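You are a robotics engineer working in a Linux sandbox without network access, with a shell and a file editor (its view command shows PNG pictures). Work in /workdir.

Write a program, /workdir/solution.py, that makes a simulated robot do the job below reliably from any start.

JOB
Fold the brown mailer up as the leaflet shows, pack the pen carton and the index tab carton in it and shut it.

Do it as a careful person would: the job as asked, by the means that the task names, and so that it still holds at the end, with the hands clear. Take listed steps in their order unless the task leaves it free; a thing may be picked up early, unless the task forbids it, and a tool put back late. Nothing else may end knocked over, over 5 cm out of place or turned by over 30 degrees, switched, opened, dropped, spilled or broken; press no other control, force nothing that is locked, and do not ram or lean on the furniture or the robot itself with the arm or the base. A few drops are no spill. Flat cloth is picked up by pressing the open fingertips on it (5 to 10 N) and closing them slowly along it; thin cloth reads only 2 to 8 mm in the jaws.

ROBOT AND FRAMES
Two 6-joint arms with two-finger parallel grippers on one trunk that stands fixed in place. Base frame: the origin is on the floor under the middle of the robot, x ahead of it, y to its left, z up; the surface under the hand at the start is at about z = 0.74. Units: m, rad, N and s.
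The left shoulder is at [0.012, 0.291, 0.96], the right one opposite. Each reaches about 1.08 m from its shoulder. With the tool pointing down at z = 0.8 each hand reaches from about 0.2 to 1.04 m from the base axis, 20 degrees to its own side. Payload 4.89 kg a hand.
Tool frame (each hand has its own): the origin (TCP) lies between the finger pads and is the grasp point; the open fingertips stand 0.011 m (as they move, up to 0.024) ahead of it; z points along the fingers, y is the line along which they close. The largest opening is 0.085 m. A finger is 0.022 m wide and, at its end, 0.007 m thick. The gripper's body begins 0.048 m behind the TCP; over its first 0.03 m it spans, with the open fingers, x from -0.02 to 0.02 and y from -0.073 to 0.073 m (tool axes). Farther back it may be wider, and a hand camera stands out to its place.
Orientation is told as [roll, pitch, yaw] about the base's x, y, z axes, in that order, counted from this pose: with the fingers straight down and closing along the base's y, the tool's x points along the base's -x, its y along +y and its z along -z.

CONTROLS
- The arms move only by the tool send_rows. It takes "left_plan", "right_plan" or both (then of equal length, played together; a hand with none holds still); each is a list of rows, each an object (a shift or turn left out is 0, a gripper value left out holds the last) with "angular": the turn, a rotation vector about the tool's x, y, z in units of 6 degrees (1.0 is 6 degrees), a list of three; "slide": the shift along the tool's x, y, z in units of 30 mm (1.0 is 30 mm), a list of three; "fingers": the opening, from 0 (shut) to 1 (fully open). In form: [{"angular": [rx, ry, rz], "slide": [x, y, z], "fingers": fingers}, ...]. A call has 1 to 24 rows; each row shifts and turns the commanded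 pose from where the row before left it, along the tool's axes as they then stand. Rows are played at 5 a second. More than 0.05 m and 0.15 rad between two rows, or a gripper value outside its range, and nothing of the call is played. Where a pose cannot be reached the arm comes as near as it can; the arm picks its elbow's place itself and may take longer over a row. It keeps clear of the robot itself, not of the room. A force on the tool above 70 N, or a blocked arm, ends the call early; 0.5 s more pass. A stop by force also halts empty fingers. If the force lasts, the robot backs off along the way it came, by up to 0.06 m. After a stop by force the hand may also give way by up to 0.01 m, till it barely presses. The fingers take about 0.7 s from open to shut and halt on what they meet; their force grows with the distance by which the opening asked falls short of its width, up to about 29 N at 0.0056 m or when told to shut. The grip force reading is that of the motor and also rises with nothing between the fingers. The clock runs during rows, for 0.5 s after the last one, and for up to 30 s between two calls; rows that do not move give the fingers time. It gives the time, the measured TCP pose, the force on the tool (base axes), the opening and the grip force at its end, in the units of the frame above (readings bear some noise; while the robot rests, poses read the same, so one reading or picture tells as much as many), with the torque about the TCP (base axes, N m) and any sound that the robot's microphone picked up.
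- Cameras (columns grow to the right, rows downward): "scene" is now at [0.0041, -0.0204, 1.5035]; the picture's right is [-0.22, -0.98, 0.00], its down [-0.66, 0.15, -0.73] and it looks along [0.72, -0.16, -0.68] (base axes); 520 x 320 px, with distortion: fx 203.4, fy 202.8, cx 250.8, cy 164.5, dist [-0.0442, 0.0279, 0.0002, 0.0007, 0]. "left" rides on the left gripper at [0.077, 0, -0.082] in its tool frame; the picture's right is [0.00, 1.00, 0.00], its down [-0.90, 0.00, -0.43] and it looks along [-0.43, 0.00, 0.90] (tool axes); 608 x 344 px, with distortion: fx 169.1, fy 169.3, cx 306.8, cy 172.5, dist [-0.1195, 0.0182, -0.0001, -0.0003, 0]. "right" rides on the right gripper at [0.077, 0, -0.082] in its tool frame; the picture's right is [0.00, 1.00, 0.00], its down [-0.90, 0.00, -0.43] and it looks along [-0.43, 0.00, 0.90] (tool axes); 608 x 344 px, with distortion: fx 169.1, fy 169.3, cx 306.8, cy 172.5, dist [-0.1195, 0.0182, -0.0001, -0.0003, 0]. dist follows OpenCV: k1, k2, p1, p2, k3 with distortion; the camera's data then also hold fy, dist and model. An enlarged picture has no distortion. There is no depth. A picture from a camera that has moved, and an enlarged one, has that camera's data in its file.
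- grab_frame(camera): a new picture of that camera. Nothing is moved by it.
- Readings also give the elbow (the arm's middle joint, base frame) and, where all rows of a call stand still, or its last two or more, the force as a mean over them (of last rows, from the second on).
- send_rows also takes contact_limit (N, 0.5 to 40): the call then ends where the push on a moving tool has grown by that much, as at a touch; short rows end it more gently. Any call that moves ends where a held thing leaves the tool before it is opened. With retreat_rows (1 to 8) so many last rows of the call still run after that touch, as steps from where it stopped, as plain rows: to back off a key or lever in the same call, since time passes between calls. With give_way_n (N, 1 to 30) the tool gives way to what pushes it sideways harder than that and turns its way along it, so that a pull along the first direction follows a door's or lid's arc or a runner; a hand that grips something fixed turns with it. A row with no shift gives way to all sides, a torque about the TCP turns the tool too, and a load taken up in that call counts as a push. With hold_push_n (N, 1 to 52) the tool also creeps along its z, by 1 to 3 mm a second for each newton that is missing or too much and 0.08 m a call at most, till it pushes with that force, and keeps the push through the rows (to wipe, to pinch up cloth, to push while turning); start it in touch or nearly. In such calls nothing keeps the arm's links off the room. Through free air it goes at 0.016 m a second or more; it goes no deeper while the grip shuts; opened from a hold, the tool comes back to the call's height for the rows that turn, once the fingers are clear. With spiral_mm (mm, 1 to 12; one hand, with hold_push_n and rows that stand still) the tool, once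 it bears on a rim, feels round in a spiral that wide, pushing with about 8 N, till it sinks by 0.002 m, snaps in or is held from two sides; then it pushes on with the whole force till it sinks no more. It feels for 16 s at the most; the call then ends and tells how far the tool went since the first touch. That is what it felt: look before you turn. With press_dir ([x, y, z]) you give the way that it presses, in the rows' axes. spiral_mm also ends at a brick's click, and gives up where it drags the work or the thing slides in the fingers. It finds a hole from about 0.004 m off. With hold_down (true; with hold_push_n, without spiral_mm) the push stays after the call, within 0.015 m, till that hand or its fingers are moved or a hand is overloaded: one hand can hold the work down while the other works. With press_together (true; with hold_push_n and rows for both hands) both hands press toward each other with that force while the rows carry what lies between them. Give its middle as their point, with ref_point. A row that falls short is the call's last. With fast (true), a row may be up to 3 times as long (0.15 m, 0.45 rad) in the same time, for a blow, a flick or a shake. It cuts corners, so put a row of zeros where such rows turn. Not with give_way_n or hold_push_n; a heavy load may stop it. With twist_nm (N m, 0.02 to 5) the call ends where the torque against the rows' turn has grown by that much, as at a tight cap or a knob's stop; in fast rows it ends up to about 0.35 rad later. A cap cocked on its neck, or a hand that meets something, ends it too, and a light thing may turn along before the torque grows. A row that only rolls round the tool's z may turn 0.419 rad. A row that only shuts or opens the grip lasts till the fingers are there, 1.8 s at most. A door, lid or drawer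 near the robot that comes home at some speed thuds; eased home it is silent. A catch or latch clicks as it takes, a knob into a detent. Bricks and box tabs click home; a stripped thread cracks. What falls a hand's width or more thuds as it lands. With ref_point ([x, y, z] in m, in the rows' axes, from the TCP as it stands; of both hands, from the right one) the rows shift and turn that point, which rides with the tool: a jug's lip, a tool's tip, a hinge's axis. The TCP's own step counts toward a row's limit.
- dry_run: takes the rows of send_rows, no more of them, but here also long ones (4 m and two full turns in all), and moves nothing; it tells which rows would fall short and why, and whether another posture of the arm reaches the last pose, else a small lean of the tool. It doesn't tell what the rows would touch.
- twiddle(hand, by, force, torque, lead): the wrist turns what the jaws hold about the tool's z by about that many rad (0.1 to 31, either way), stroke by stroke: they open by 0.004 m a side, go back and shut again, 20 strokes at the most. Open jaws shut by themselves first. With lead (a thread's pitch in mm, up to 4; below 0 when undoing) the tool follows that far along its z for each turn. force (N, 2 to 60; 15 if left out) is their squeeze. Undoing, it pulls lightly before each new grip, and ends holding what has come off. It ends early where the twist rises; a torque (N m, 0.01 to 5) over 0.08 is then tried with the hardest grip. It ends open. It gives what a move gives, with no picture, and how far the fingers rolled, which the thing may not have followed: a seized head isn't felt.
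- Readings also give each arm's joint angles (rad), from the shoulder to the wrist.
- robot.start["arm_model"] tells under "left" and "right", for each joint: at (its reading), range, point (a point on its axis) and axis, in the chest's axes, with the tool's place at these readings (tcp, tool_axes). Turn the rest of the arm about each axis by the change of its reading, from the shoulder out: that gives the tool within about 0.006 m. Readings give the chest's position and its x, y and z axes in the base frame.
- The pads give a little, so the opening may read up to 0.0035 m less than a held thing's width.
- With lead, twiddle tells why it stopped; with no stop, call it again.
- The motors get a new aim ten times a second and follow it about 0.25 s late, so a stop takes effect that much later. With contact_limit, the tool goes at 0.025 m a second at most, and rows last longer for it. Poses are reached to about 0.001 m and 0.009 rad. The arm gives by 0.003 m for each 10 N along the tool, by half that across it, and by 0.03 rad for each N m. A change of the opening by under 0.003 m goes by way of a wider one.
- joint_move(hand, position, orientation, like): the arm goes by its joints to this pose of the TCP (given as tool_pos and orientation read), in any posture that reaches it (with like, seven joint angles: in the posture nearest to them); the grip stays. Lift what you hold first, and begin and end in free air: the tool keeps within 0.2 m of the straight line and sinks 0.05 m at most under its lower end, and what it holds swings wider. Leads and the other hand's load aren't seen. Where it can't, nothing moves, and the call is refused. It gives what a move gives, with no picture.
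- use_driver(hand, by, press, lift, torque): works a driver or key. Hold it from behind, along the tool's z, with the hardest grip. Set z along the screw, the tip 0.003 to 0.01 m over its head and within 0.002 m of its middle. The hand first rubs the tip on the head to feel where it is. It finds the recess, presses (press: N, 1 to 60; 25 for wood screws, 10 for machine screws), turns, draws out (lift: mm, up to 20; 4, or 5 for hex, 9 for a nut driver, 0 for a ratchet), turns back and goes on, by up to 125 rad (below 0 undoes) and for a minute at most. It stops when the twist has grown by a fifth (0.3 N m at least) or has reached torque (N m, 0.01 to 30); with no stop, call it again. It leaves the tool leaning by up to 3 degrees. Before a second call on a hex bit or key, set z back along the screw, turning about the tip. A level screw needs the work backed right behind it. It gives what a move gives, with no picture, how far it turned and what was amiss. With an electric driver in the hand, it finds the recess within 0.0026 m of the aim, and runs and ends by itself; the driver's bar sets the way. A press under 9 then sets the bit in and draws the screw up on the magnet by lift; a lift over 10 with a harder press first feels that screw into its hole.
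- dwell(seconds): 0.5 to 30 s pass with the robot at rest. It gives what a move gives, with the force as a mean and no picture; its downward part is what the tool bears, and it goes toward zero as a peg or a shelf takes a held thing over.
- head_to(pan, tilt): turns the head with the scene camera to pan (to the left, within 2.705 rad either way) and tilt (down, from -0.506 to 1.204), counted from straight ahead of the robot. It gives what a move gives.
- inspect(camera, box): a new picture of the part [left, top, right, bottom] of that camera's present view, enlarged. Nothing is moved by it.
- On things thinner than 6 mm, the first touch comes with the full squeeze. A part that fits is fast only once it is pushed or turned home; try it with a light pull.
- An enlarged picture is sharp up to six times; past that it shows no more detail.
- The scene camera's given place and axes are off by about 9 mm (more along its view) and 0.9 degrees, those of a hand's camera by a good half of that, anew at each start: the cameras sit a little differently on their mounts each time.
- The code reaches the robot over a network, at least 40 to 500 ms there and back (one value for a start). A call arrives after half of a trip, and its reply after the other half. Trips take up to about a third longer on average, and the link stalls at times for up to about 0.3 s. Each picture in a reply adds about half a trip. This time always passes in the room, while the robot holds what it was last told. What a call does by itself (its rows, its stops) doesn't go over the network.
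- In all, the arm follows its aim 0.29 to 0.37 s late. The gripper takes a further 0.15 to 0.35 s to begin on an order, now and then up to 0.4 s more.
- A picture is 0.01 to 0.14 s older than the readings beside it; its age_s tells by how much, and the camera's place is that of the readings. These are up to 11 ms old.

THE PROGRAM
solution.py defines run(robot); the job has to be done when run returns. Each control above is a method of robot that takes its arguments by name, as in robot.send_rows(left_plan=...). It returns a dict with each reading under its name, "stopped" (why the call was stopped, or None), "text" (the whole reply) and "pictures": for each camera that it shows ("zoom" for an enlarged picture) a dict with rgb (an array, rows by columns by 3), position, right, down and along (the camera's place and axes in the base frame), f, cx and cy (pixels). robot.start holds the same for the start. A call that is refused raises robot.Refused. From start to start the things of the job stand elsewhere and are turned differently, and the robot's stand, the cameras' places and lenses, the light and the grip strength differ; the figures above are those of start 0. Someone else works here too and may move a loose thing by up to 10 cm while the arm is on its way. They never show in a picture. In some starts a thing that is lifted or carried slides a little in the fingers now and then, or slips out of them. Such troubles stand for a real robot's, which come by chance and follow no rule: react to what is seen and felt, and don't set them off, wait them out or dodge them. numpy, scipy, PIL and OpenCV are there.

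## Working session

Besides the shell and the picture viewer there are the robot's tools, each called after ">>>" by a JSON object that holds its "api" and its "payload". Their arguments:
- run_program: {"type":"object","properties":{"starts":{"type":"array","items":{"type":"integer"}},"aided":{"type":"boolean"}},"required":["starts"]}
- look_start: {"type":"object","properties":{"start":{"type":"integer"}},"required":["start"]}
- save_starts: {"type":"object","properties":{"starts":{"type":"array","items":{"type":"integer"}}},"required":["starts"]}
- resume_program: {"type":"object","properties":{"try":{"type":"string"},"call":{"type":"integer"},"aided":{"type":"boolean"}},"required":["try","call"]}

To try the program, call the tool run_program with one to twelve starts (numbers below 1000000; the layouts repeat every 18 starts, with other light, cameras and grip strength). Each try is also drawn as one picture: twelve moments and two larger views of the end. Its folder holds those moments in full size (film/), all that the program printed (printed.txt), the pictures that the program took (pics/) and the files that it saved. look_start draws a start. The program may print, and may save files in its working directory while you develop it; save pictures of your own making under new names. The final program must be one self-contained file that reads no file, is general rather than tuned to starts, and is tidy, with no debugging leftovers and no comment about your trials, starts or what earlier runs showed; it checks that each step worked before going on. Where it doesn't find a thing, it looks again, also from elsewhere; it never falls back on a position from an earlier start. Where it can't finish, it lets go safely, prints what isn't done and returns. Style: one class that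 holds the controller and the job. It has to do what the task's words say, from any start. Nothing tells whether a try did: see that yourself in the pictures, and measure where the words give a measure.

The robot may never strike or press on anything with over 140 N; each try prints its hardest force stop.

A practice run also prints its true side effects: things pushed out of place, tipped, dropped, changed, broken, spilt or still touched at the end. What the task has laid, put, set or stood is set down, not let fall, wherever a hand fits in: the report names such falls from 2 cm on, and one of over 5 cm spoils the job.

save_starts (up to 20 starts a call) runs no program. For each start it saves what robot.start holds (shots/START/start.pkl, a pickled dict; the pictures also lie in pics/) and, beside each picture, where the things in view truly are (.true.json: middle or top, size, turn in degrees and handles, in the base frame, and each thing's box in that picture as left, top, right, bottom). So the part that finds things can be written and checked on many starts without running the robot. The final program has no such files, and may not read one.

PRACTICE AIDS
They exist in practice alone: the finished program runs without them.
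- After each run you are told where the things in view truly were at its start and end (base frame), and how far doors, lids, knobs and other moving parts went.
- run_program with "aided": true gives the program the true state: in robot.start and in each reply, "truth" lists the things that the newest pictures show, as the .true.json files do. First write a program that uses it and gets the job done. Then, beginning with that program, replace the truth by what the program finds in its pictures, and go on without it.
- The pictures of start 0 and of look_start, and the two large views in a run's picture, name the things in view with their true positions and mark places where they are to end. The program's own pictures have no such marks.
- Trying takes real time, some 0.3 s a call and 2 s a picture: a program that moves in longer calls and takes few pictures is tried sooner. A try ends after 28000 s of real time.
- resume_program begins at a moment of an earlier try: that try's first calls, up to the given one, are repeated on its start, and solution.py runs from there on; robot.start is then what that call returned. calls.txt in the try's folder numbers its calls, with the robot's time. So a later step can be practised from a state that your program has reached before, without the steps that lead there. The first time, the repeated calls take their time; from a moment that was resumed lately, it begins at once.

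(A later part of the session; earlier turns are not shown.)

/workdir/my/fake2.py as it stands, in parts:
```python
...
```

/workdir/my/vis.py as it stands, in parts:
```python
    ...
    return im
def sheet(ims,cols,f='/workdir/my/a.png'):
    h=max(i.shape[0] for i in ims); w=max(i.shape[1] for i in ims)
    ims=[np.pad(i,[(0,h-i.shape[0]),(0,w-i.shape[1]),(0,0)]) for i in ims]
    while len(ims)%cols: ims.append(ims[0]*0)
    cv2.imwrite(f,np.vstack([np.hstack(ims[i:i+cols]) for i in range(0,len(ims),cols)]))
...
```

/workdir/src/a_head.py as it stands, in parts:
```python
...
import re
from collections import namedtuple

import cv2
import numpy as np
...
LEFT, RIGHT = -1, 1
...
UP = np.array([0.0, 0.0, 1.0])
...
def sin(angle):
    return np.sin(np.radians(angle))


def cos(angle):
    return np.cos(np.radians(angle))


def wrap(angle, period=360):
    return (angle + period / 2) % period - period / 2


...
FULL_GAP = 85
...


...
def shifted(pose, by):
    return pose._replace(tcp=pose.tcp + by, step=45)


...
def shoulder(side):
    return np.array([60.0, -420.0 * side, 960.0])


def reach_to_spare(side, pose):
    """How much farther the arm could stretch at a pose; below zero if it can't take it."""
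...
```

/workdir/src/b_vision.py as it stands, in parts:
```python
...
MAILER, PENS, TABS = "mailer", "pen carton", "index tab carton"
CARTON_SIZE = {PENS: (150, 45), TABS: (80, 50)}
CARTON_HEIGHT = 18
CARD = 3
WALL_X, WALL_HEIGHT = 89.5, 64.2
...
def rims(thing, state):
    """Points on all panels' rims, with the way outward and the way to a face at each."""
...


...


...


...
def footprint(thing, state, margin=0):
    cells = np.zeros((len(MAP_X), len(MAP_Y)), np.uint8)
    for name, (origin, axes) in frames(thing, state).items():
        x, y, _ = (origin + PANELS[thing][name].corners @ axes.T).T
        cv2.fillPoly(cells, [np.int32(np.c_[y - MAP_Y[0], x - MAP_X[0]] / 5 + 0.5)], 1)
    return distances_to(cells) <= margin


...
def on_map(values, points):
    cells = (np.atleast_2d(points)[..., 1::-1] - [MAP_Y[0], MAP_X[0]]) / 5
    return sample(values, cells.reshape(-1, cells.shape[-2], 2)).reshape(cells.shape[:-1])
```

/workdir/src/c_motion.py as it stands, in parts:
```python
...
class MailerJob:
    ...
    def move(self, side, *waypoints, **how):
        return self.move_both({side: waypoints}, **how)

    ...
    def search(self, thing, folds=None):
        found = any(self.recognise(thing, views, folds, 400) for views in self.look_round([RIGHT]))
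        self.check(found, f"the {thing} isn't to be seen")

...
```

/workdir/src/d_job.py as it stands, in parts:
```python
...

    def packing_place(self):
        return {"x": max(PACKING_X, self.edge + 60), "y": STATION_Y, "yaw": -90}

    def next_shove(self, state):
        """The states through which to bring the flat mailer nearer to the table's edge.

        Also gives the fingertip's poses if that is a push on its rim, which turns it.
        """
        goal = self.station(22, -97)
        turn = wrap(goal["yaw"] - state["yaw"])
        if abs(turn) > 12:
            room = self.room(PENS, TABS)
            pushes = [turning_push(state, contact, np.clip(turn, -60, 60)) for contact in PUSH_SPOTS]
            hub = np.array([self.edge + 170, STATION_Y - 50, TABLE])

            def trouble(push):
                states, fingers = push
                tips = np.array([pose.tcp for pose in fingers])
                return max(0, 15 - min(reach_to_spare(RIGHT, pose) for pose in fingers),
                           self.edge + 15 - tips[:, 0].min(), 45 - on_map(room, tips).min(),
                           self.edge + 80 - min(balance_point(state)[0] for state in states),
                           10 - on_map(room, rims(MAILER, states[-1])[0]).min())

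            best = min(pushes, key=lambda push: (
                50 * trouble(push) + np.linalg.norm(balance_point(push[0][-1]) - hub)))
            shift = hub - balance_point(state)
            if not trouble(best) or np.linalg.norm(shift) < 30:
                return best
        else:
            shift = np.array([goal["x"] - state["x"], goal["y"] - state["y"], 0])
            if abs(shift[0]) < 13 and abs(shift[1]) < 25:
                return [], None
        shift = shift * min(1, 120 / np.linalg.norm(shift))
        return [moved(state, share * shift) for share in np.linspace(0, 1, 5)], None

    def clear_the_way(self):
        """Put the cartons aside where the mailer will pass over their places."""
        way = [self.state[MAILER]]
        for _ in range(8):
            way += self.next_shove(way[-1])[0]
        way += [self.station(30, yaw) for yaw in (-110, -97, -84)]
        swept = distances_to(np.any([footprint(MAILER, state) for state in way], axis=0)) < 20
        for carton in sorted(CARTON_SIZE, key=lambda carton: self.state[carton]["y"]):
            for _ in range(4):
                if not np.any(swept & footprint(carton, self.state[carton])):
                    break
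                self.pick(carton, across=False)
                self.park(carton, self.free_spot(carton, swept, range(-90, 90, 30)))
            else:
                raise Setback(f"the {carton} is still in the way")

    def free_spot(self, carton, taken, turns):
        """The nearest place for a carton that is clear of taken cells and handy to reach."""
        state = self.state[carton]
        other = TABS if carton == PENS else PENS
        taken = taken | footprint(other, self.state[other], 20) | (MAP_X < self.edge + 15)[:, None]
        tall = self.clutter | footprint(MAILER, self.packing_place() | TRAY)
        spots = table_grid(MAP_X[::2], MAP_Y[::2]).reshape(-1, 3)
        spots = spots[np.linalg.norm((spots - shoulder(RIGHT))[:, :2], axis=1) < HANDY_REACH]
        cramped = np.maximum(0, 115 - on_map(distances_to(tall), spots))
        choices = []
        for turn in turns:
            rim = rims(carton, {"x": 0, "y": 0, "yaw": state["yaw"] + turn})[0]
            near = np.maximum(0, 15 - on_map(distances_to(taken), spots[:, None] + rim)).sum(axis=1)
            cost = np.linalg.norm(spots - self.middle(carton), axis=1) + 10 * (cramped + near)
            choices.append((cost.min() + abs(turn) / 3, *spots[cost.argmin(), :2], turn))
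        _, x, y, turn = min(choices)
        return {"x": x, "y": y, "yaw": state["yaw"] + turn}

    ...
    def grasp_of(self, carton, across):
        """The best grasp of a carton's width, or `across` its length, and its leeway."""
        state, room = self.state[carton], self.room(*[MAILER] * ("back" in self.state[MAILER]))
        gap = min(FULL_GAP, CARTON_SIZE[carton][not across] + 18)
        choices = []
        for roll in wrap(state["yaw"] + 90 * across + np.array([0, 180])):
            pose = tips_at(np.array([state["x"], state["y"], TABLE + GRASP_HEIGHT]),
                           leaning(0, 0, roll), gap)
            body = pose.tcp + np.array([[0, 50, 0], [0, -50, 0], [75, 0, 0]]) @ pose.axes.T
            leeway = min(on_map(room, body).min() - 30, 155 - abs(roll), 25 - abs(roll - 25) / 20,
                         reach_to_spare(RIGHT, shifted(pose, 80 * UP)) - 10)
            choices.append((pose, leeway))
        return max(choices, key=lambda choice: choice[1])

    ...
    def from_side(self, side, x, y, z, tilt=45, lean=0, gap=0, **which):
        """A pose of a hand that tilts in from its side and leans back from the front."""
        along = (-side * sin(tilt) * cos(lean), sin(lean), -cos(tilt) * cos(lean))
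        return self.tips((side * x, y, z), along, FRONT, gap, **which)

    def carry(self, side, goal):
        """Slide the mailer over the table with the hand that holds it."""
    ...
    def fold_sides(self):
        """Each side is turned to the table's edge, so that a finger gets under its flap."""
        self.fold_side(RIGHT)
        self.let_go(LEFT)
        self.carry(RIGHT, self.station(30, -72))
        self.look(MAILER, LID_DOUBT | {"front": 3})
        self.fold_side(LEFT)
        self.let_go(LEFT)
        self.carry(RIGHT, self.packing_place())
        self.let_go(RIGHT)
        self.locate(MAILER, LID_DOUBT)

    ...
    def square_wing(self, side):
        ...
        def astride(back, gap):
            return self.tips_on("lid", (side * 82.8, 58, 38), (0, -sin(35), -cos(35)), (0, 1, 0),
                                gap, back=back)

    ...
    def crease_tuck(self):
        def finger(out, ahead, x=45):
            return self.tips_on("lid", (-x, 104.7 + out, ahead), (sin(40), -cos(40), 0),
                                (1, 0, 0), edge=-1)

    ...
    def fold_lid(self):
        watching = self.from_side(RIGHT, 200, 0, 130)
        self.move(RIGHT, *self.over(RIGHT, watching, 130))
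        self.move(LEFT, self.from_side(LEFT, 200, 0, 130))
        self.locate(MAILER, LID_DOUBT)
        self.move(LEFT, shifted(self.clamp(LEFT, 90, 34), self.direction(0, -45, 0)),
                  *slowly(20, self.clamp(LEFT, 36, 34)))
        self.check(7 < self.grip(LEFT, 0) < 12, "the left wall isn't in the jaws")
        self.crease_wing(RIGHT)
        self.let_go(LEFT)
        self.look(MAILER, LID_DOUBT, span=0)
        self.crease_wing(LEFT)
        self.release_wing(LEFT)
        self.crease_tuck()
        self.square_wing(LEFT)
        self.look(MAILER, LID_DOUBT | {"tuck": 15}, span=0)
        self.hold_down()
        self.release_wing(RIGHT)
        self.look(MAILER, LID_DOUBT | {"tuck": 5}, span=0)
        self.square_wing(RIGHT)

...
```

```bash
                              1.5 + 60.8 * sin(wall) + out * sin(slope) - (1.5 + off) * cos(slope)])
            return self.tips(point - closing * gap / 2, along, np.cross(along, closing), gap,
                             x=-PAD_WIDTH / 2)

        def on_corner(slope):
            tuck = np.interp(slope, [84, 110, 150, 160], [120, 106, 104, 101])
            short = gap * sin(slope + tuck - lean) / -sin(tuck)
            return on_lid(slope, 104.7 + 1.5 * sin(tuck / 2) / cos(tuck / 2) - short)

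        start = shifted(on_corner(80), 60 * UP)
        self.move(RIGHT, shifted(start, self.direction(150, -60, 0)), start, *slowly(12, on_corner(80)))
        self.move(RIGHT, *slowly(10, *[on_corner(slope) for slope in np.linspace(84, 160, 11)]))
        self.move(RIGHT, *slowly(6, *[on_lid(slope, 91) for slope in (165, 172, 176, 180, 184)]))
        self.move(RIGHT, on_lid(170, 88, 60), self.from_side(RIGHT, 200, 0, 130, gap=FULL_GAP))
        self.move(LEFT, self.drawn_back(LEFT, 60), self.from_side(LEFT, 200, 0, 130, gap=FULL_GAP))
        self.state[MAILER] |= {"back": 90, "lid": 90, "tuck": 90}
        self.wait(3)
        self.locate(MAILER, {"lid": 10, "tuck": 10})
        self.check(self.state[MAILER]["lid"] > 85, "the lid doesn't stay down")

    # ------------------------------------------------------------------------ the whole job

    def make_room(self):
        self.move(LEFT, ASIDE)
        self.clear_the_way()
        self.bring_to_edge()

    def steps(self):
        return [("finding the things", self.survey),
                ("bringing the mailer to the table's edge", self.make_room),
                ("folding the back wall", self.raise_back_wall),
                ("folding the front wall", self.raise_front_wall),
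                ("folding the side walls", self.fold_sides),
                ("packing the cartons", self.pack_cartons),
                ("folding the lid's flaps", self.fold_lid),
                ("shutting the lid", self.shut_lid)]

    def run(self):
        steps = self.steps()
        try:
            while steps:
                steps[0][1]()
                steps.pop(0)
        except (Setback, self.robot.Refused) as trouble:
            print(f"Stopped: {trouble}. Not done: {', '.join(name for name, _ in steps)}.")


def run(robot):
    MailerJob(robot).run()
E
python - <<'E'
s=open('src/a_head.py').read()
s=s.replace('''def tips_at(point, axes, gap=0, x=0, y=0, back=0):
    """The pose that has the spot (x, y) of the fingertips' plane `back` short of a point."""
    ahead = np.sqrt(57.5 ** 2 - (gap / 2 - 5.7) ** 2) - 33.4
    return Pose(point - axes @ [x, y, ahead + back], axes, gap)
''','''def leaning(heading, lean, roll):
    """Tool axes with the fingers leaning from straight down toward a heading."""
    return leaned_and_rolled([lean * sin(heading), -lean * cos(heading), roll])


def tips_at(point, axes, gap=0, edge=0, pad=0, back=0):
    """The pose that has the middle between the fingertips `back` short of a point.

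    With `edge` or `pad` at +1 or -1 it is instead their edge at that end of the tool's x,
    or the face of the pad at that end of its y.
    """
    ahead = np.sqrt(57.5 ** 2 - (gap / 2 - 5.7) ** 2) - 33.4
    return Pose(point - axes @ [edge * PAD_WIDTH / 2, pad * gap / 2, ahead + back], axes, gap)
''')
s=s.replace("axes = leaned_and_rolled([lean * sin(heading), -lean * cos(heading), roll])\n    sight","axes = leaning(heading, lean, roll)\n    sight")
s=s.replace("FULL_GAP = 85\n","FULL_GAP = 85\nMOST_ROWS = 24\n")
s=s.replace("TABLE = 740.0\n","FRONT = np.array([0.0, -1.0, 0.0])\nTABLE = 740.0\n")
s=s.replace('''def turned(''','''def heading_of(v):
    return np.degrees(np.arctan2(v[1], v[0]))


def grid(xs, ys):
    return np.stack(np.meshgrid(xs, ys, [0.0], indexing="ij"), -1)[:, :, 0]


def turned(''',1)
s=s.replace("np.degrees(np.arctan2(rest[1, 0], rest[0, 0]))","heading_of(rest[:, 0])")
s+='''# The part of the table that both arms reach well, and poses from which to look over it.
WORK_AREA = np.array([820.0, -300.0, TABLE])
STATION_Y, PACKING_X, HANDY_REACH = -280, 750, 865
OUTLOOKS = [{RIGHT: viewing(WORK_AREA - [0, 40, 0], *right), LEFT: viewing(WORK_AREA + [0, 60, 0], *left)}
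            for right, left in [((430, 0, 0, 0), (560, -60, 38, -60)),
                                ((340, 90, 32, -90), (430, -40, 35, 50)),
                                ((340, 0, 30, 60), (520, -70, 50, 100))]]
ASIDE = viewing(WORK_AREA - [60, 0, 0], 600, -55, 52, 90)


'''
open('src/a_head.py','w').write(s)
s=open('src/d_job.py').read()
s=s.replace("x=PAD_WIDTH / 2 * (lean > 0)","edge=np.sign(lean)").replace("x=PAD_WIDTH / 2","edge=1").replace("x=-PAD_WIDTH / 2","edge=-1").replace("y_tip=side * 22","pad=side")
open('src/d_job.py','w').write(s)
s=open('src/b_vision.py').read()
s=s.replace('''def table_grid(xs, ys, height=0):
    return np.stack(np.meshgrid(xs, ys, [TABLE + height], indexing="ij"), -1)[:, :, 0]''','''def table_grid(xs, ys):
    return grid(xs, ys) + TABLE * UP''')
s=s.replace('''    grid = np.arange(-(span // step), span // step + 1) * step
    shifts = np.stack(np.meshgrid(grid, grid, [0]), -1).reshape(-1, 1, 3)''','''    steps = np.arange(-(span // step), span // step + 1) * step
    shifts = grid(steps, steps).reshape(-1, 1, 3)''')
s=s.replace("CARD_OVER_TABLE = 0.096\n",'''PLACE_DOUBT = {"x": 10, "y": 10, "yaw": 5}
LID_DOUBT = {"back": 5, "lid": 4}
ANYWHERE = {"x": WORK_AREA[0], "y": WORK_AREA[1], "yaw": 0}
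CARD_OVER_TABLE = np.array([0.096, 0.096, -0.2])
''')
s=s.replace('''    red, yellow, light = cv2.split(sample(view.tint, project(view, table_grid(MAP_X, MAP_Y)), -9.0))
    return (abs(red + CARD_OVER_TABLE) < 0.06) & (abs(yellow + CARD_OVER_TABLE) < 0.075) & (light > -0.6)''','''    tint = sample(view.tint, project(view, table_grid(MAP_X, MAP_Y)), -9.0)
    return np.all(abs(tint + CARD_OVER_TABLE) < [0.06, 0.075, 0.8], axis=-1)''')
s=s.replace('''origin = np.array([state["x"], state["y"], TABLE + part.thickness / 2])
            result[name] = origin, turned(UP * state["yaw"])''','''origin = [state["x"], state["y"], TABLE + part.thickness / 2 + state.get("z", 0)]
            axes = turned(UP * state["yaw"]) @ turned([state.get("roll", 0), state.get("pitch", 0), 0])
            result[name] = np.array(origin), axes''')
s=s.replace('''# ---------------------------------------------------------------------------- seeing''','''def moved(state, shift):
    return state | {"x": state["x"] + shift[0], "y": state["y"] + shift[1]}


def locked_side(side):
    return {(side, "front ear"): 90, (side, "back ear"): 90,
            (side, "outer"): 90, (side, "top"): 81, (side, "inner"): 99}


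TRAY = {"front": 88, "back": 84} | locked_side(LEFT) | locked_side(RIGHT)


def sweep(fold, radius):
    """Where the middle of the shut fingertips is, out from a hinge and ahead, to fold a flap."""
    off = (CARD / 2 + PAD_DEPTH * np.sign(cos(fold))) * np.sqrt(abs(cos(fold)))
    return radius * cos(fold) + CARD / 2 * sin(fold), radius * sin(fold) - off


# How the flat mailer slides: its centre of mass, the radius at which the table's friction
# acts, and spots on its rim (X, Y, direction) at which a push turns it to the left.
BALANCE = np.array([0.0, 50.0, 0.0])
FRICTION_RADIUS = 125
PUSH_SPOTS = [(190, -49.7, 90), (-190, 49.7, -90), (77, 241, 180), (-140, -82, 0)]


def balance_point(state):
    return [state["x"], state["y"], TABLE] + turned(UP * state["yaw"]) @ BALANCE


def turning_push(state, contact, turn):
    """The flat mailer's states while a push turns it, and the poses of the pushing finger."""
    mirror = np.array([np.sign(turn), 1, 1])
    spot, push = mirror * [*contact[:2], 0], mirror * [cos(contact[2]), sin(contact[2]), 0]
    pivot = BALANCE + np.cross(UP, push) * FRICTION_RADIUS ** 2 / np.cross(spot - BALANCE, push)[2]
    fixed = [state["x"], state["y"], TABLE] + turned(UP * state["yaw"]) @ pivot
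    roll = wrap(state["yaw"] + turn / 2 + heading_of(push) + 90, 180) - turn / 2

    def finger(angle, off=0):
        point = fixed + turned(UP * (state["yaw"] + angle)) @ (spot - (PAD_DEPTH + off) * push - pivot)
        return tips_at(point, leaning(0, 0, roll + angle))

    angles, states = np.linspace(0, turn, 9), []
    for yaw in state["yaw"] + angles:
        x, y, _ = fixed - turned(UP * yaw) @ pivot
        states.append({"x": x, "y": y, "yaw": yaw})
    return states, [finger(0, 9), *map(finger, angles), finger(turn, 8)]


# ---------------------------------------------------------------------------- seeing''')
open('src/b_vision.py','w').write(s)
E
cat > src/z_dev.py <<'E'


# DEV ------------------------------------------------------------------------------------
import builtins, pickle, base64, zlib, sys, traceback, time
_log = open('log.txt', 'w')
def log(*a): builtins.print(*a, file=_log, flush=True)
TN = {'front': 'front wall', 'back': 'back wall', 'lid': 'lid', 'tuck': 'tuck flap'}
for _s in NAME:
    for _k, _n in (('front ear',) * 2, ('back ear',) * 2, ('wing', 'lid wing'), ('outer', 'outer wall'), ('top', 'wall top'), ('inner', 'inner wall')):
        TN[_s, _k] = NAME[_s] + ' ' + _n
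class Spy:
    def __init__(s, r):
        s.r = r; s.n = CALL0; s.Refused = r.Refused; s.T = {}; s.now = {}; s.start = dict(r.start); s.note(r.start)
        if 'scene' not in s.start.get('pictures', {}): s.start['pictures'] = s.grab_frame(camera='scene')['pictures']
    def note(s, r):
        for t in r.get('truth', []): s.T[t['name']] = s.now[t['name']] = t
        return r
    def __getattr__(s, k):
        def f(**kw):
            s.n += 1
            if k == 'send_rows': s.now = {}
            return s.note(getattr(s.r, k)(**kw))
        return f
def where():
    fs = [f for f in traceback.extract_stack()[:-2] if f.name not in ('move', 'move_both', 'grip', 'look', 'locate', 'recognise', 'send', 'f', '<genexpr>')]
    return '%s:%d' % (fs[-1].name, fs[-1].lineno)
_fit = fit; FITS = []
def fit(*a):
    r = _fit(*a); FITS.append(r); return r
class Dev(MailerJob):
    shown = {}
    def true_state(s, thing):
        N = s.robot.now
        if thing != MAILER:
            t = N.get(thing)
            return t and {'x': t['centre'][0] * 1e3, 'y': t['centre'][1] * 1e3, 'z': t['centre'][2] * 1e3 - 749, 'yaw': t['yaw'], 'tilt': t['tilt']}
        m = N.get('brown mailer')
        if not m: return None
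        A = [0j]; B = [complex(*m['centre'][:2])]
        for k, p in (('back wall', 53.9j), ('front wall', -53.9j), ('left outer wall', -93.1), ('right outer wall', 93.1)):
            if 'brown mailer ' + k in N: A.append(p); B.append(complex(*N['brown mailer ' + k]['pivot'][:2]))
        A = np.array(A); B = np.array(B) * 1e3
        yaw = np.angle(((B - B.mean()) * (A - A.mean()).conj()).sum() + 3500 * np.exp(1j * np.radians(m['yaw'])))
        o = B.mean() - np.exp(1j * yaw) * A.mean()
        return {'x': o.real, 'y': o.imag, 'yaw': np.degrees(yaw), 'tilt': m['tilt']} | {k: s.robot.T['brown mailer ' + n]['now'] for k, n in TN.items() if 'brown mailer ' + n in s.robot.T}
    def changes(s):
        o = []
        for k, t in s.robot.T.items():
            if 'now' in t and k.startswith('brown') and abs(t['now'] - s.shown.get(k, 0)) > 1.5:
                s.shown[k] = t['now']; o.append(''.join(w[0] for w in k.split()[2:]) + '=%.0f' % t['now'])
        return ' '.join(o)
    def send(s, rows, **k):
        super().send(rows, **k); n = s.robot.n; w = where(); o = []
        for h in NAME:
            if h in rows or s.force(h) > 4:
                o.append('%s e%s F%.0f w%.1f' % (NAME[h][0].upper(), ','.join('%.1f' % v for v in s.measured(h).tcp - s.aim[h].tcp), s.force(h), s.measured(h).gap))
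        if w.split(':')[0] in SNAP:
            for c in SNAP[w.split(':')[0]]:
                if c == 'zoom':
                    u = project(s.overview, s.middle(MAILER) + 60 * UP); s.robot.inspect(camera='scene', box=[int(v) for v in (u[0] - 50, u[1] - 31, u[0] + 50, u[1] + 31)])
                else: s.robot.grab_frame(camera=NAME[list(rows)[0] * c] if c in NAME else c)
        log('[%d %.0fs]' % (n, s.reply['time_s']), w, *o, s.changes(), *[l for l in s.reply['text'].split('\n') if l.startswith('heard')], (s.reply['stopped'] or '')[:70])
    def recognise(s, thing, views, folds=None, span=130):
        FITS.clear(); g = s.state[thing]; ok = super().recognise(thing, views, folds, span)
        pickle.dump(dict(thing=thing, guess=g, folds=folds, span=span, truth=s.true_state(thing), mounts=s.mounts, tint=s.card_tint, where=where(), n=s.robot.n, state=s.state), open('look%03d.pkl' % s.robot.n, 'wb'))
        s.report(thing, folds, ok); return ok
    def report(s, thing, folds=None, ok=True):
        st = s.state[thing]; t = s.true_state(thing)
        log('  SEE[%d]' % s.robot.n, where(), thing[:3], 'ok' if ok else 'NO', *['%d/%d' % (len(f.matched), len(f.expected)) for f in FITS], '(%.0f,%.0f,%.0f)' % (st['x'], st['y'], st['yaw']),
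            'err %.1f %.1f %.1f' % (st['x'] - t['x'], st['y'] - t['y'], wrap(st['yaw'] - t['yaw'], 360 if thing == MAILER else 180)) + (' tilt%d' % t['tilt'] if t['tilt'] else '') if t else '',
            *['%s=%.0f%s' % (k if isinstance(k, str) else k[1], st.get(k, 0), '(%.0f)' % t[k] if t and k in t else '') for k in folds or ()], '|', s.changes())
    KEEP = ('aim', 'card_tint', 'mounts', 'state', 'edge', 'clutter')
    def mark(s, name):
        d = {k: getattr(s, k) for k in s.KEEP}; d['aim'] = {h: tuple(p) for h, p in s.aim.items()}; d['n'] = s.robot.n
        pickle.dump(d, open('mark_%s.pkl' % name, 'wb')); log('MARK', name, 'call', s.robot.n, 'real %.0f' % (time.time() - T0))
    def steps(s):
        S = super().steps(); names = [f.__name__ for _, f in S]
        if RESUME:
            d = pickle.loads(zlib.decompress(base64.b64decode(RESUME[1])))
            for k in s.KEEP: setattr(s, k, d[k])
            s.aim = {h: Pose(*p) for h, p in s.aim.items()}
        def w(f):
            def g():
                s.mark(f.__name__)
                try: f()
                except Exception: log(traceback.format_exc()[-500:]); s.views(s.middle(MAILER) + 50 * UP, 300); log(s.changes()); raise
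                if f.__name__ == 'survey': s.report(MAILER); log('edge', s.edge)
                if f.__name__ == LAST: s.mark((names + ['end'])[names.index(LAST) + 1])
            return g
        return [(n, w(f)) for n, f in S[names.index(RESUME[0]) if RESUME else 0:names.index(LAST) + 1 if LAST else None]]
def run(robot):
    global T0; T0 = time.time()
    Dev(Spy(robot)).run(); log('END real %.0f' % (time.time() - T0))
E
cat > my/build.py <<'E'
"""build.py [final] [last=step] [from=rundir:step] [snap=fn:cam,cam;fn:...]"""
import sys,glob,base64,zlib,pickle
A=dict(a.split('=',1) if '=' in a else (a,1) for a in sys.argv[1:])
s=''.join(open(f).read() for f in sorted(glob.glob('/workdir/src/[a-y]_*.py')))
if 'final' not in A:
    res=None; n=0
    if 'from' in A:
        d,st=A['from'].split(':'); raw=open(glob.glob(f'/workdir/runs/{d}*/mark_{st}.pkl')[0] if '_' not in d else f'/workdir/runs/{d}/mark_{st}.pkl','rb').read(); n=pickle.loads(raw)['n']; res=(st,base64.b64encode(zlib.compress(raw)).decode()); print('resume at call',n)
    snap={p.split(':')[0]:[{'own':1,'other':-1}.get(c,c) for c in p.split(':')[1].split(',')] for p in A.get('snap','').split(';') if p}
    s+='\nRESUME=%r\nCALL0=%d\nLAST=%r\nSNAP=%r\n'%(res,n,A.get('last'),snap)+open('/workdir/src/z_dev.py').read()
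    if 'extra' in A: s+=open(A['extra']).read()
open('/workdir/solution.py','w').write(s)
E
cat > my/fake2.py <<'E'
import sys,os,pickle,glob,json,cv2,numpy as np,traceback
sys.path[:0]=['/workdir','/workdir/my']; os.makedirs('/tmp/fk',exist_ok=True); os.chdir('/tmp/fk')
from fake import chain,dense,gpts,Rot,R0
import solution as S
def loadpic(f):
    c=json.load(open(f[:-4]+'.json')); c['rgb']=cv2.imread(f)[:,:,::-1].copy(); return c
class Fake:
    class Refused(Exception): pass
    def __init__(s,n):
        st=pickle.load(open(f'/workdir/shots/{n}/start.pkl','rb'))
        s.S={h:[np.array(st[h+'_tool_pos']),Rot.from_euler('xyz',st[h+'_orientation']).as_matrix()@R0,st[h+'_gripper_width']] for h in('left','right')}
        d=[d for d in sorted(glob.glob(f'/workdir/runs/*_start{n}')) if d[14:17]>='035' and os.path.exists(d+'/pics/004_zoom.png')][0]
        s.t=0; s.start=s.rep(); s.start['pictures']=st['pictures']; s.P=sorted(glob.glob(d+'/pics/*.png'))[3:12]; s.k=0; s.seen=set()
    def rep(s):
        r={'stopped':None,'text':'heard: click, click','time_s':s.t}
        for h,(p,R,g) in s.S.items(): r.update({h+'_tool_pos':p.copy(),h+'_orientation':Rot.from_matrix(R@R0.T).as_euler('xyz'),h+'_force':[0,0,0],h+'_gripper_width':g})
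        return r
    def send_rows(s,left_plan=None,right_plan=None,**kw):
        P={h:v for h,v in(('left',left_plan),('right',right_plan)) if v}; Q={h:[chain(h,*s.S[h][:2])[0]] for h in P}; dm=9; low={h:9 for h in P}; E=(J.edge or 0)/1e3; hit=9
        for i in range(len(list(P.values())[0])):
            for h in P:
                r=P[h][i]; p,R,g=s.S[h]; sl=np.array(r['slide'])*.03; an=np.radians(6)*np.array(r['angular'])
                if np.linalg.norm(sl)>.05 or np.linalg.norm(an)>.15: print('ROW TOO LONG')
                s.S[h]=[p+R@sl,R@Rot.from_rotvec(an).as_matrix(),r['fingers']*.085]; Q[h].append(chain(h,*s.S[h][:2])[0])
                G=s.S[h][0]+gpts(s.S[h][2])@s.S[h][1].T; low[h]=min(low[h],np.maximum(G[:,2]-.74,E-G[:,0]).min())
            A,B=[dense(chain(h,*s.S[h][:2])[1]) for h in('left','right')]; dm=min(dm,np.linalg.norm(A[:,None]-B,axis=2).min()); s.t+=.2
        s.t+=.7
        for h in P:
            q=np.array(Q[h]); w=[]
            if q[1:,6].min()<.015: w.append('slack %.3f'%q[:,6].min())
            if np.sin(q[:,4]).min()<.42: w.append('sing %.2f'%np.sin(q[:,4]).min())
            if abs(q[:,5]).max()>2.95 or abs(np.diff(q[:,5])).max()>2: w.append('q6')
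            if q[:,3].max()>4.68: w.append('q4 %.2f'%q[:,3].max())
            if q[:,1].max()>1.9: w.append('q2')
            if q[:,2].max()>2.6: w.append('q3 %.2f'%q[:,2].max())
            if low[h]<.003 and 'bring' not in S.where(): w.append('table %.1f'%(low[h]*1e3))
            if dm<float(os.environ.get("DM",.14)): w.append('arms %.3f'%dm)
            if w: print('  ',S.where(),h,*w)
        return s.rep()
    def grab_frame(s,camera,box=None):
        r=s.rep(); r['pictures']={'zoom' if box else camera:loadpic(s.P[s.k%9])}; s.k+=1; return r
    inspect=grab_frame
    def dwell(s,seconds): s.t+=seconds; return s.rep()
f=lambda s:'(%.0f,%.0f,%.0f)'%(s['x']-J.edge,s['y'],S.wrap(s['yaw']))
class Job(S.MailerJob):
    def look(s,thing,folds=None,span=130,**k): return True
    def check(s,c,m): pass
    def grip(s,side,gap):
        super().grip(side,gap); w=S.where(); fr=sys._getframe(1).f_locals
        return S.CARTON_SIZE[fr['carton']][not fr['across']] if 'across' in fr else 3
    def drag(s,t,p,g): super().drag(t,p,g); s.o.append('drag'+t[0]+f(s.state[t]))
    def park(s,c,g): s.o.append('park'+c[0]+f(s.state[c])+f(g)); super().park(c,g)
    def next_shove(s,st):
        r=super().next_shove(st)
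        if r[1] and sys._getframe(1).f_code.co_name=='bring_to_edge': s.o.append('push'+f(r[0][-1]))
        return r
if os.path.exists('/workdir/my/fakex.py'): exec(open('/workdir/my/fakex.py').read())
for n in sys.argv[1:]:
    F=Fake(n); J=Job(F); J.o=[]; print('start',n); J.run(); print('  edge',J.edge,'t %.0f'%F.t,*J.o)
E
python my/build.py; python my/fake2.py 0 1 4
```

```text
start 0
   drag:804 right table 0.5
   bring_to_edge:787 right slack -0.018
   bring_to_edge:787 right slack 0.010
   drag:804 right table 0.5
   drag:804 right table 0.5
   bring_to_edge:787 right slack -0.008
   drag:804 right slack -0.008 table 0.5
   drag:804 right table 0.5
   drag:804 right table 0.5
   raise_back_wall:982 left table -5.0
   press_side_wall_home:1064 right table -8.1
   press_side_wall_home:1068 right table -7.6
   carry:929 right table -7.6
   press_side_wall_home:1064 left table -8.1
   press_side_wall_home:1068 left table -7.6
   let_go:1081 left table -6.9
   carry:929 right table -7.6
   let_go:1081 right table -6.9Traceback (most recent call last):
  File "/workdir/my/fake2.py", line 59, in <module>
    F=Fake(n); J=Job(F); J.o=[]; print('start',n); J.run(); print('  edge',J.edge,'t %.0f'%F.t,*J.o)
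                                                   ~~~~~^^
  File "/workdir/solution.py", line 1229, in run
    steps[0][1]()
    ~~~~~~~~~~~^^
  File "/workdir/solution.py", line 1098, in pack_cartons
    self.pack(PENS)
    ~~~~~~~~~^^^^^^
  File "/workdir/solution.py", line 873, in pack
    self.pick(carton, across)
    ~~~~~~~~~^^^^^^^^^^^^^^^^
  File "/workdir/solution.py", line 827, in pick
    grasp, leeway = self.grasp_of(carton, across)
                    ~~~~~~~~~~~~~^^^^^^^^^^^^^^^^
  File "/workdir/solution.py", line 816, in grasp_of
    pose = tips_at(np.array([state["x"], state["y"], TABLE + GRASP_HEIGHT]),
                                                             ^^^^^^^^^^^^
NameError: name 'GRASP_HEIGHT' is not defined. Did you mean: 'WALL_HEIGHT'?
```

```bash
cd /workdir; wc -l src/*; cat > my/sub.py <<'E'
def sub(f,*pairs):
    import glob
    f=glob.glob(f'/workdir/src/{f}_*.py')[0]; s=open(f).read()
    for a,b in zip(pairs[::2],pairs[1::2]):
        assert s.count(a)==1,(s.count(a),a); s=s.replace(a,b)
    open(f,'w').write(s)
def redo(f,name,text):
    """replace the def of that name"""
    import glob,re
    f=glob.glob(f'/workdir/src/{f}_*.py')[0]; s=open(f).read()
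    m=re.search(r'^( *)def %s\('%name,s,re.M); ind=len(m.group(1))
    e=re.compile(r'\n+(?=^ {0,%d}\S)|\n*\Z'%ind,re.M).search(s,m.end())
    s=s[:m.start()]+text.strip('\n')+s[e.start():] if text.strip() else s[:m.start()]+s[e.end():]
    open(f,'w').write(s)
E
cat > /tmp/p.py <<'E'
from sub import *
sub('b','CARTON_HEIGHT = 18\n','CARTON_HEIGHT, GRASP_HEIGHT = 18, 7\n')
sub('d','15 - min(reach_to_spare(RIGHT, pose) for pose in fingers)','15 - min(reach_to_spare(RIGHT, shifted(pose, 60 * UP)) for pose in fingers)')
E
PYTHONPATH=my python /tmp/p.py; sed -i "s/and 'bring' not in S.where()/and S.where()[:4] not in 'bring drag press carry let_'/" my/fake2.py; python my/build.py; python my/fake2.py 0 1 4
```

```text
  143 src/a_head.py
  339 src/b_vision.py
  217 src/c_motion.py
  537 src/d_job.py
   93 src/z_dev.py
 1329 total
start 0
   bring_to_edge:787 right slack -0.018
   bring_to_edge:787 right slack 0.010
   bring_to_edge:787 right slack -0.008
   drag:804 right slack -0.008
   raise_back_wall:982 left table -5.0
   pick:840 right table 1.2
   pick:840 right table -6.0
   pack:878 right table -1.1
   crease_tuck:1142 left slack -0.067
   crease_tuck:1145 left slack -0.041
   square_wing:1130 right q6
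   square_wing:1132 right q6
   square_wing:1133 right q6
   square_wing:1134 right q6
   shut_lid:1198 right q6
  edge 639.5 t 375 dragm(215,-346,74) push(93,-463,14) dragm(172,-388,14) push(202,-397,-46) dragm(141,-368,-46) push(60,-349,-97) dragm(26,-287,-97) dragi(203,-31,-12)
start 1
   pick:840 right table -0.2
   park:854 right table 0.3
   pick:840 right table 1.2
   park:854 right table 1.7
   raise_back_wall:982 left table -5.0
   pick:840 right table 1.2
   pick:840 right table -6.0
   pack:878 right table -1.1
   crease_tuck:1142 left slack -0.067
   crease_tuck:1145 left slack -0.041
   square_wing:1130 right q6
   square_wing:1132 right q6
   square_wing:1133 right q6
   square_wing:1134 right q6
   shut_lid:1198 right q6
  edge 589.5 t 399 parki(68,-249,-41)(230,-50,-11) dragp(144,-76,-63) parkp(144,-76,-63)(140,20,-153) push(104,-352,-81) push(104,-361,-97) dragm(30,-288,-97) dragp(132,-439,-153) dragp(131,-485,-153) dragi(140,-59,-11)
start 4
   pick:840 right table 1.2
   park:854 right table 1.7
   raise_back_wall:982 left table -5.0
   pick:840 right table 1.2
   pick:840 right table -6.0
   pack:878 right table -1.1
   crease_tuck:1142 left slack -0.067
   crease_tuck:1145 left slack -0.042
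   square_wing:1130 right q6
   square_wing:1132 right q6
   square_wing:1133 right q6
   square_wing:1134 right q6
   shut_lid:1198 right q6
  edge 690.5 t 350 parkp(134,-59,44)(110,-10,-16) push(73,-389,-97) dragm(27,-291,-97) dragp(110,-37,-16) dragi(79,-48,79)
```

```bash
cd /workdir; cat > /tmp/p.py <<'E'
from sub import *
sub('a','STATION_Y, PACKING_X, HANDY_REACH = -280, 750, 865','FOLDING_Y, PACKING_Y, CLOSING_Y = -280, -370, -210\nHANDY_REACH = 850')
redo('d','packing_place','')
redo('d','station','''
    def station(self, inset, yaw, y=FOLDING_Y):
        return {"x": self.edge + inset, "y": y, "yaw": yaw}
''')
redo('d','next_shove','''
    def next_shove(self, state):
        """The states through which to bring the flat mailer nearer to the table's edge.

        Also gives the fingertip's poses if that is a push on its rim, which turns it.
        """
        goal = self.station(22, -97)
        turn = wrap(goal["yaw"] - state["yaw"])
        shift = np.array([goal["x"] - state["x"], goal["y"] - state["y"], 0])
        if abs(turn) > 14:
            shift, push = self.best_push(state, turn, balance_point(goal) + [40, 0, 0])
            if not shift.any():
                return push
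        elif abs(shift[0]) < 13 and abs(shift[1]) < 25:
            return [], None
        shift = shift * min(1, 120 / np.linalg.norm(shift))
        return [moved(state, share * shift) for share in np.linspace(0, 1, 5)], None

    def best_push(self, state, turn, target):
        """A push that turns the mailer safely, and the shift that the mailer needs before it."""
        room, choices = self.room(PENS, TABS), []
        places = table_grid(self.edge + np.array([110, 150, 190]), FOLDING_Y - np.array([0, 60, 120]))
        for shift in [np.zeros(3), *(places.reshape(-1, 3) - balance_point(state))]:
            spare = 15 + 12 * shift.any()
            for contact, most in product(PUSH_SPOTS, (60, 30)):
                states, fingers = turning_push(moved(state, shift), contact, np.clip(turn, -most, most))
                tips = np.array([pose.tcp for pose in fingers])
                leeway = min(*[reach_to_spare(RIGHT, shifted(pose, 60 * UP)) for pose in fingers[::2]],
                             tips[:, 0].min() - self.edge, on_map(room, tips).min() - 25,
                             *[balance_point(step)[0] - self.edge - 60 for step in states[2::2]])
                brushing = max(0, 10 - on_map(room, rims(MAILER, states[-1])[0]).min())
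                cost = (50 * max(0, spare - leeway) + 25 * brushing - 4 * min(abs(turn), most)
                        + 80 * shift.any() + np.linalg.norm(shift) / 2
                        + np.linalg.norm(balance_point(states[-1]) - target))
                choices.append((cost, shift, (states, fingers)))
        return min(choices, key=lambda choice: choice[0])[1:]
''')
sub('a','from collections import namedtuple\n','from collections import namedtuple\nfrom itertools import product\n')
sub('d','self.packing_place() | TRAY','self.station(60, -90, PACKING_Y) | TRAY',
 'self.carry(RIGHT, self.packing_place())','self.carry(RIGHT, self.station(60, -90, PACKING_Y))',
 '''        spots = spots[np.linalg.norm((spots - shoulder(RIGHT))[:, :2], axis=1) < HANDY_REACH]
''','''        reach = np.linalg.norm((spots - shoulder(RIGHT))[:, :2], axis=1)
        spots = spots[(reach < HANDY_REACH) & (spots[:, 1] > FOLDING_Y)]
''',
 '''        gap = min(FULL_GAP, CARTON_SIZE[carton][not across] + 18)
''','''        width = CARTON_SIZE[carton][not across]
''','leaning(0, 0, roll), gap)\n','leaning(0, 0, roll), width)._replace(gap=min(FULL_GAP, width + 18))\n',
 '(0, -sin(35), -cos(35)), (0, 1, 0),','(0, -sin(35), -cos(35)), FRONT,',
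 'np.cross(along, closing)','np.cross(closing, along)','(sin(40), -cos(40), 0)','(sin(48), -cos(48), 0)',
 '''"the left wall isn't in the jaws")
''','''"the left wall isn't in the jaws")
        self.carry(LEFT, self.station(60, -90, CLOSING_Y))
        self.move(RIGHT, self.from_side(RIGHT, 200, 0, 130))
        self.look(MAILER, LID_DOUBT)
''','''        for _ in range(8):
            way += self.next_shove(way[-1])[0]
''','''        while len(way) < 80 and (states := self.next_shove(way[-1])[0]):
            way += states
''')
E
PYTHONPATH=my python /tmp/p.py; sed -i "s/'bring drag press carry let_'/'bring drag press carry let_ pick park pack rais'/" my/fake2.py
cat > my/fakex.py <<'E'
IM=[]
_fs=Job.free_spot
def fs(s,c,taken,turns):
    g=_fs(s,c,taken,turns); im=np.full(taken.shape+(3,),230,np.uint8); im[S.MAP_X<s.edge]=180; im[taken]=(150,200,220); im[S.footprint(S.MAILER,s.state[S.MAILER])]=(90,140,180); im[s.clutter]=0
    for k,col in((S.PENS,(255,0,0)),(S.TABS,(0,120,255))): im[S.footprint(k,s.state[k])]=col
    im[S.footprint(c,g)]=(0,200,0); im=im[::-1,::-1][:,40:].copy(); cv2.putText(im,n,(5,170),0,.6,(0,0,255),2); IM.append(im)
    L=IM+[im*0]*(-len(IM)%7); cv2.imwrite('/workdir/my/a.png',np.vstack([np.hstack(L[i:i+7]) for i in range(0,len(L),7)])); return g
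Job.free_spot=fs
E
python my/build.py; python my/fake2.py 0 1 2 4 7 8 13 14
```

```text
start 0
   bring_to_edge:791 right slack 0.013
  edge 639.5 t 376 dragm(197,-301,74) push(147,-301,44) push(118,-393,-16) push(44,-348,-46) push(52,-362,-76) dragm(96,-299,-76) push(66,-283,-97) dragm(26,-280,-97) dragi(212,-85,-12)
start 1
  edge 589.5 t 357 parki(68,-249,-41)(220,-70,-11) push(104,-352,-81) push(81,-339,-97) dragm(28,-286,-97) dragp(297,-202,-63)
start 2
  edge 589.5 t 358 parkp(81,24,74)(100,40,44) dragm(160,-282,178) push(77,-233,-122) dragm(68,-306,-122) push(73,-293,-97) dragm(27,-281,-97) dragi(206,14,46)
start 4
   crease_tuck:1146 left slack -0.014
   crease_tuck:1149 left slack 0.014
  edge 690.5 t 346 parkp(134,-59,44)(110,-10,-16) push(73,-389,-97) dragm(27,-291,-97) dragp(110,-73,-16) dragi(160,-84,79)
start 7
  edge 588.5 t 348 parkp(133,-102,-52)(142,-20,-22) dragm(83,-337,-121) push(88,-325,-97) dragm(29,-284,-97) dragi(257,-87,4)
start 8
  edge 590.0 t 362 parkp(131,-125,-80)(120,10,-170) parki(312,-121,-3)(140,100,-3) dragm(155,-295,-180) push(70,-249,-120) push(33,-257,-97) dragi(131,1,-3)
start 13
  edge 590.5 t 345 parkp(103,22,72)(100,40,42) dragm(159,-315,-38) push(65,-300,-97) dragm(26,-282,-97) dragi(207,14,-45)
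start 14
   crease_tuck:1146 left slack -0.012
  edge 688.0 t 358 dragi(137,-118,-87) parki(137,-118,-87)(72,0,-177) dragm(110,-356,-62) push(56,-335,-97) dragm(25,-286,-97) dragp(165,-110,-79)
```

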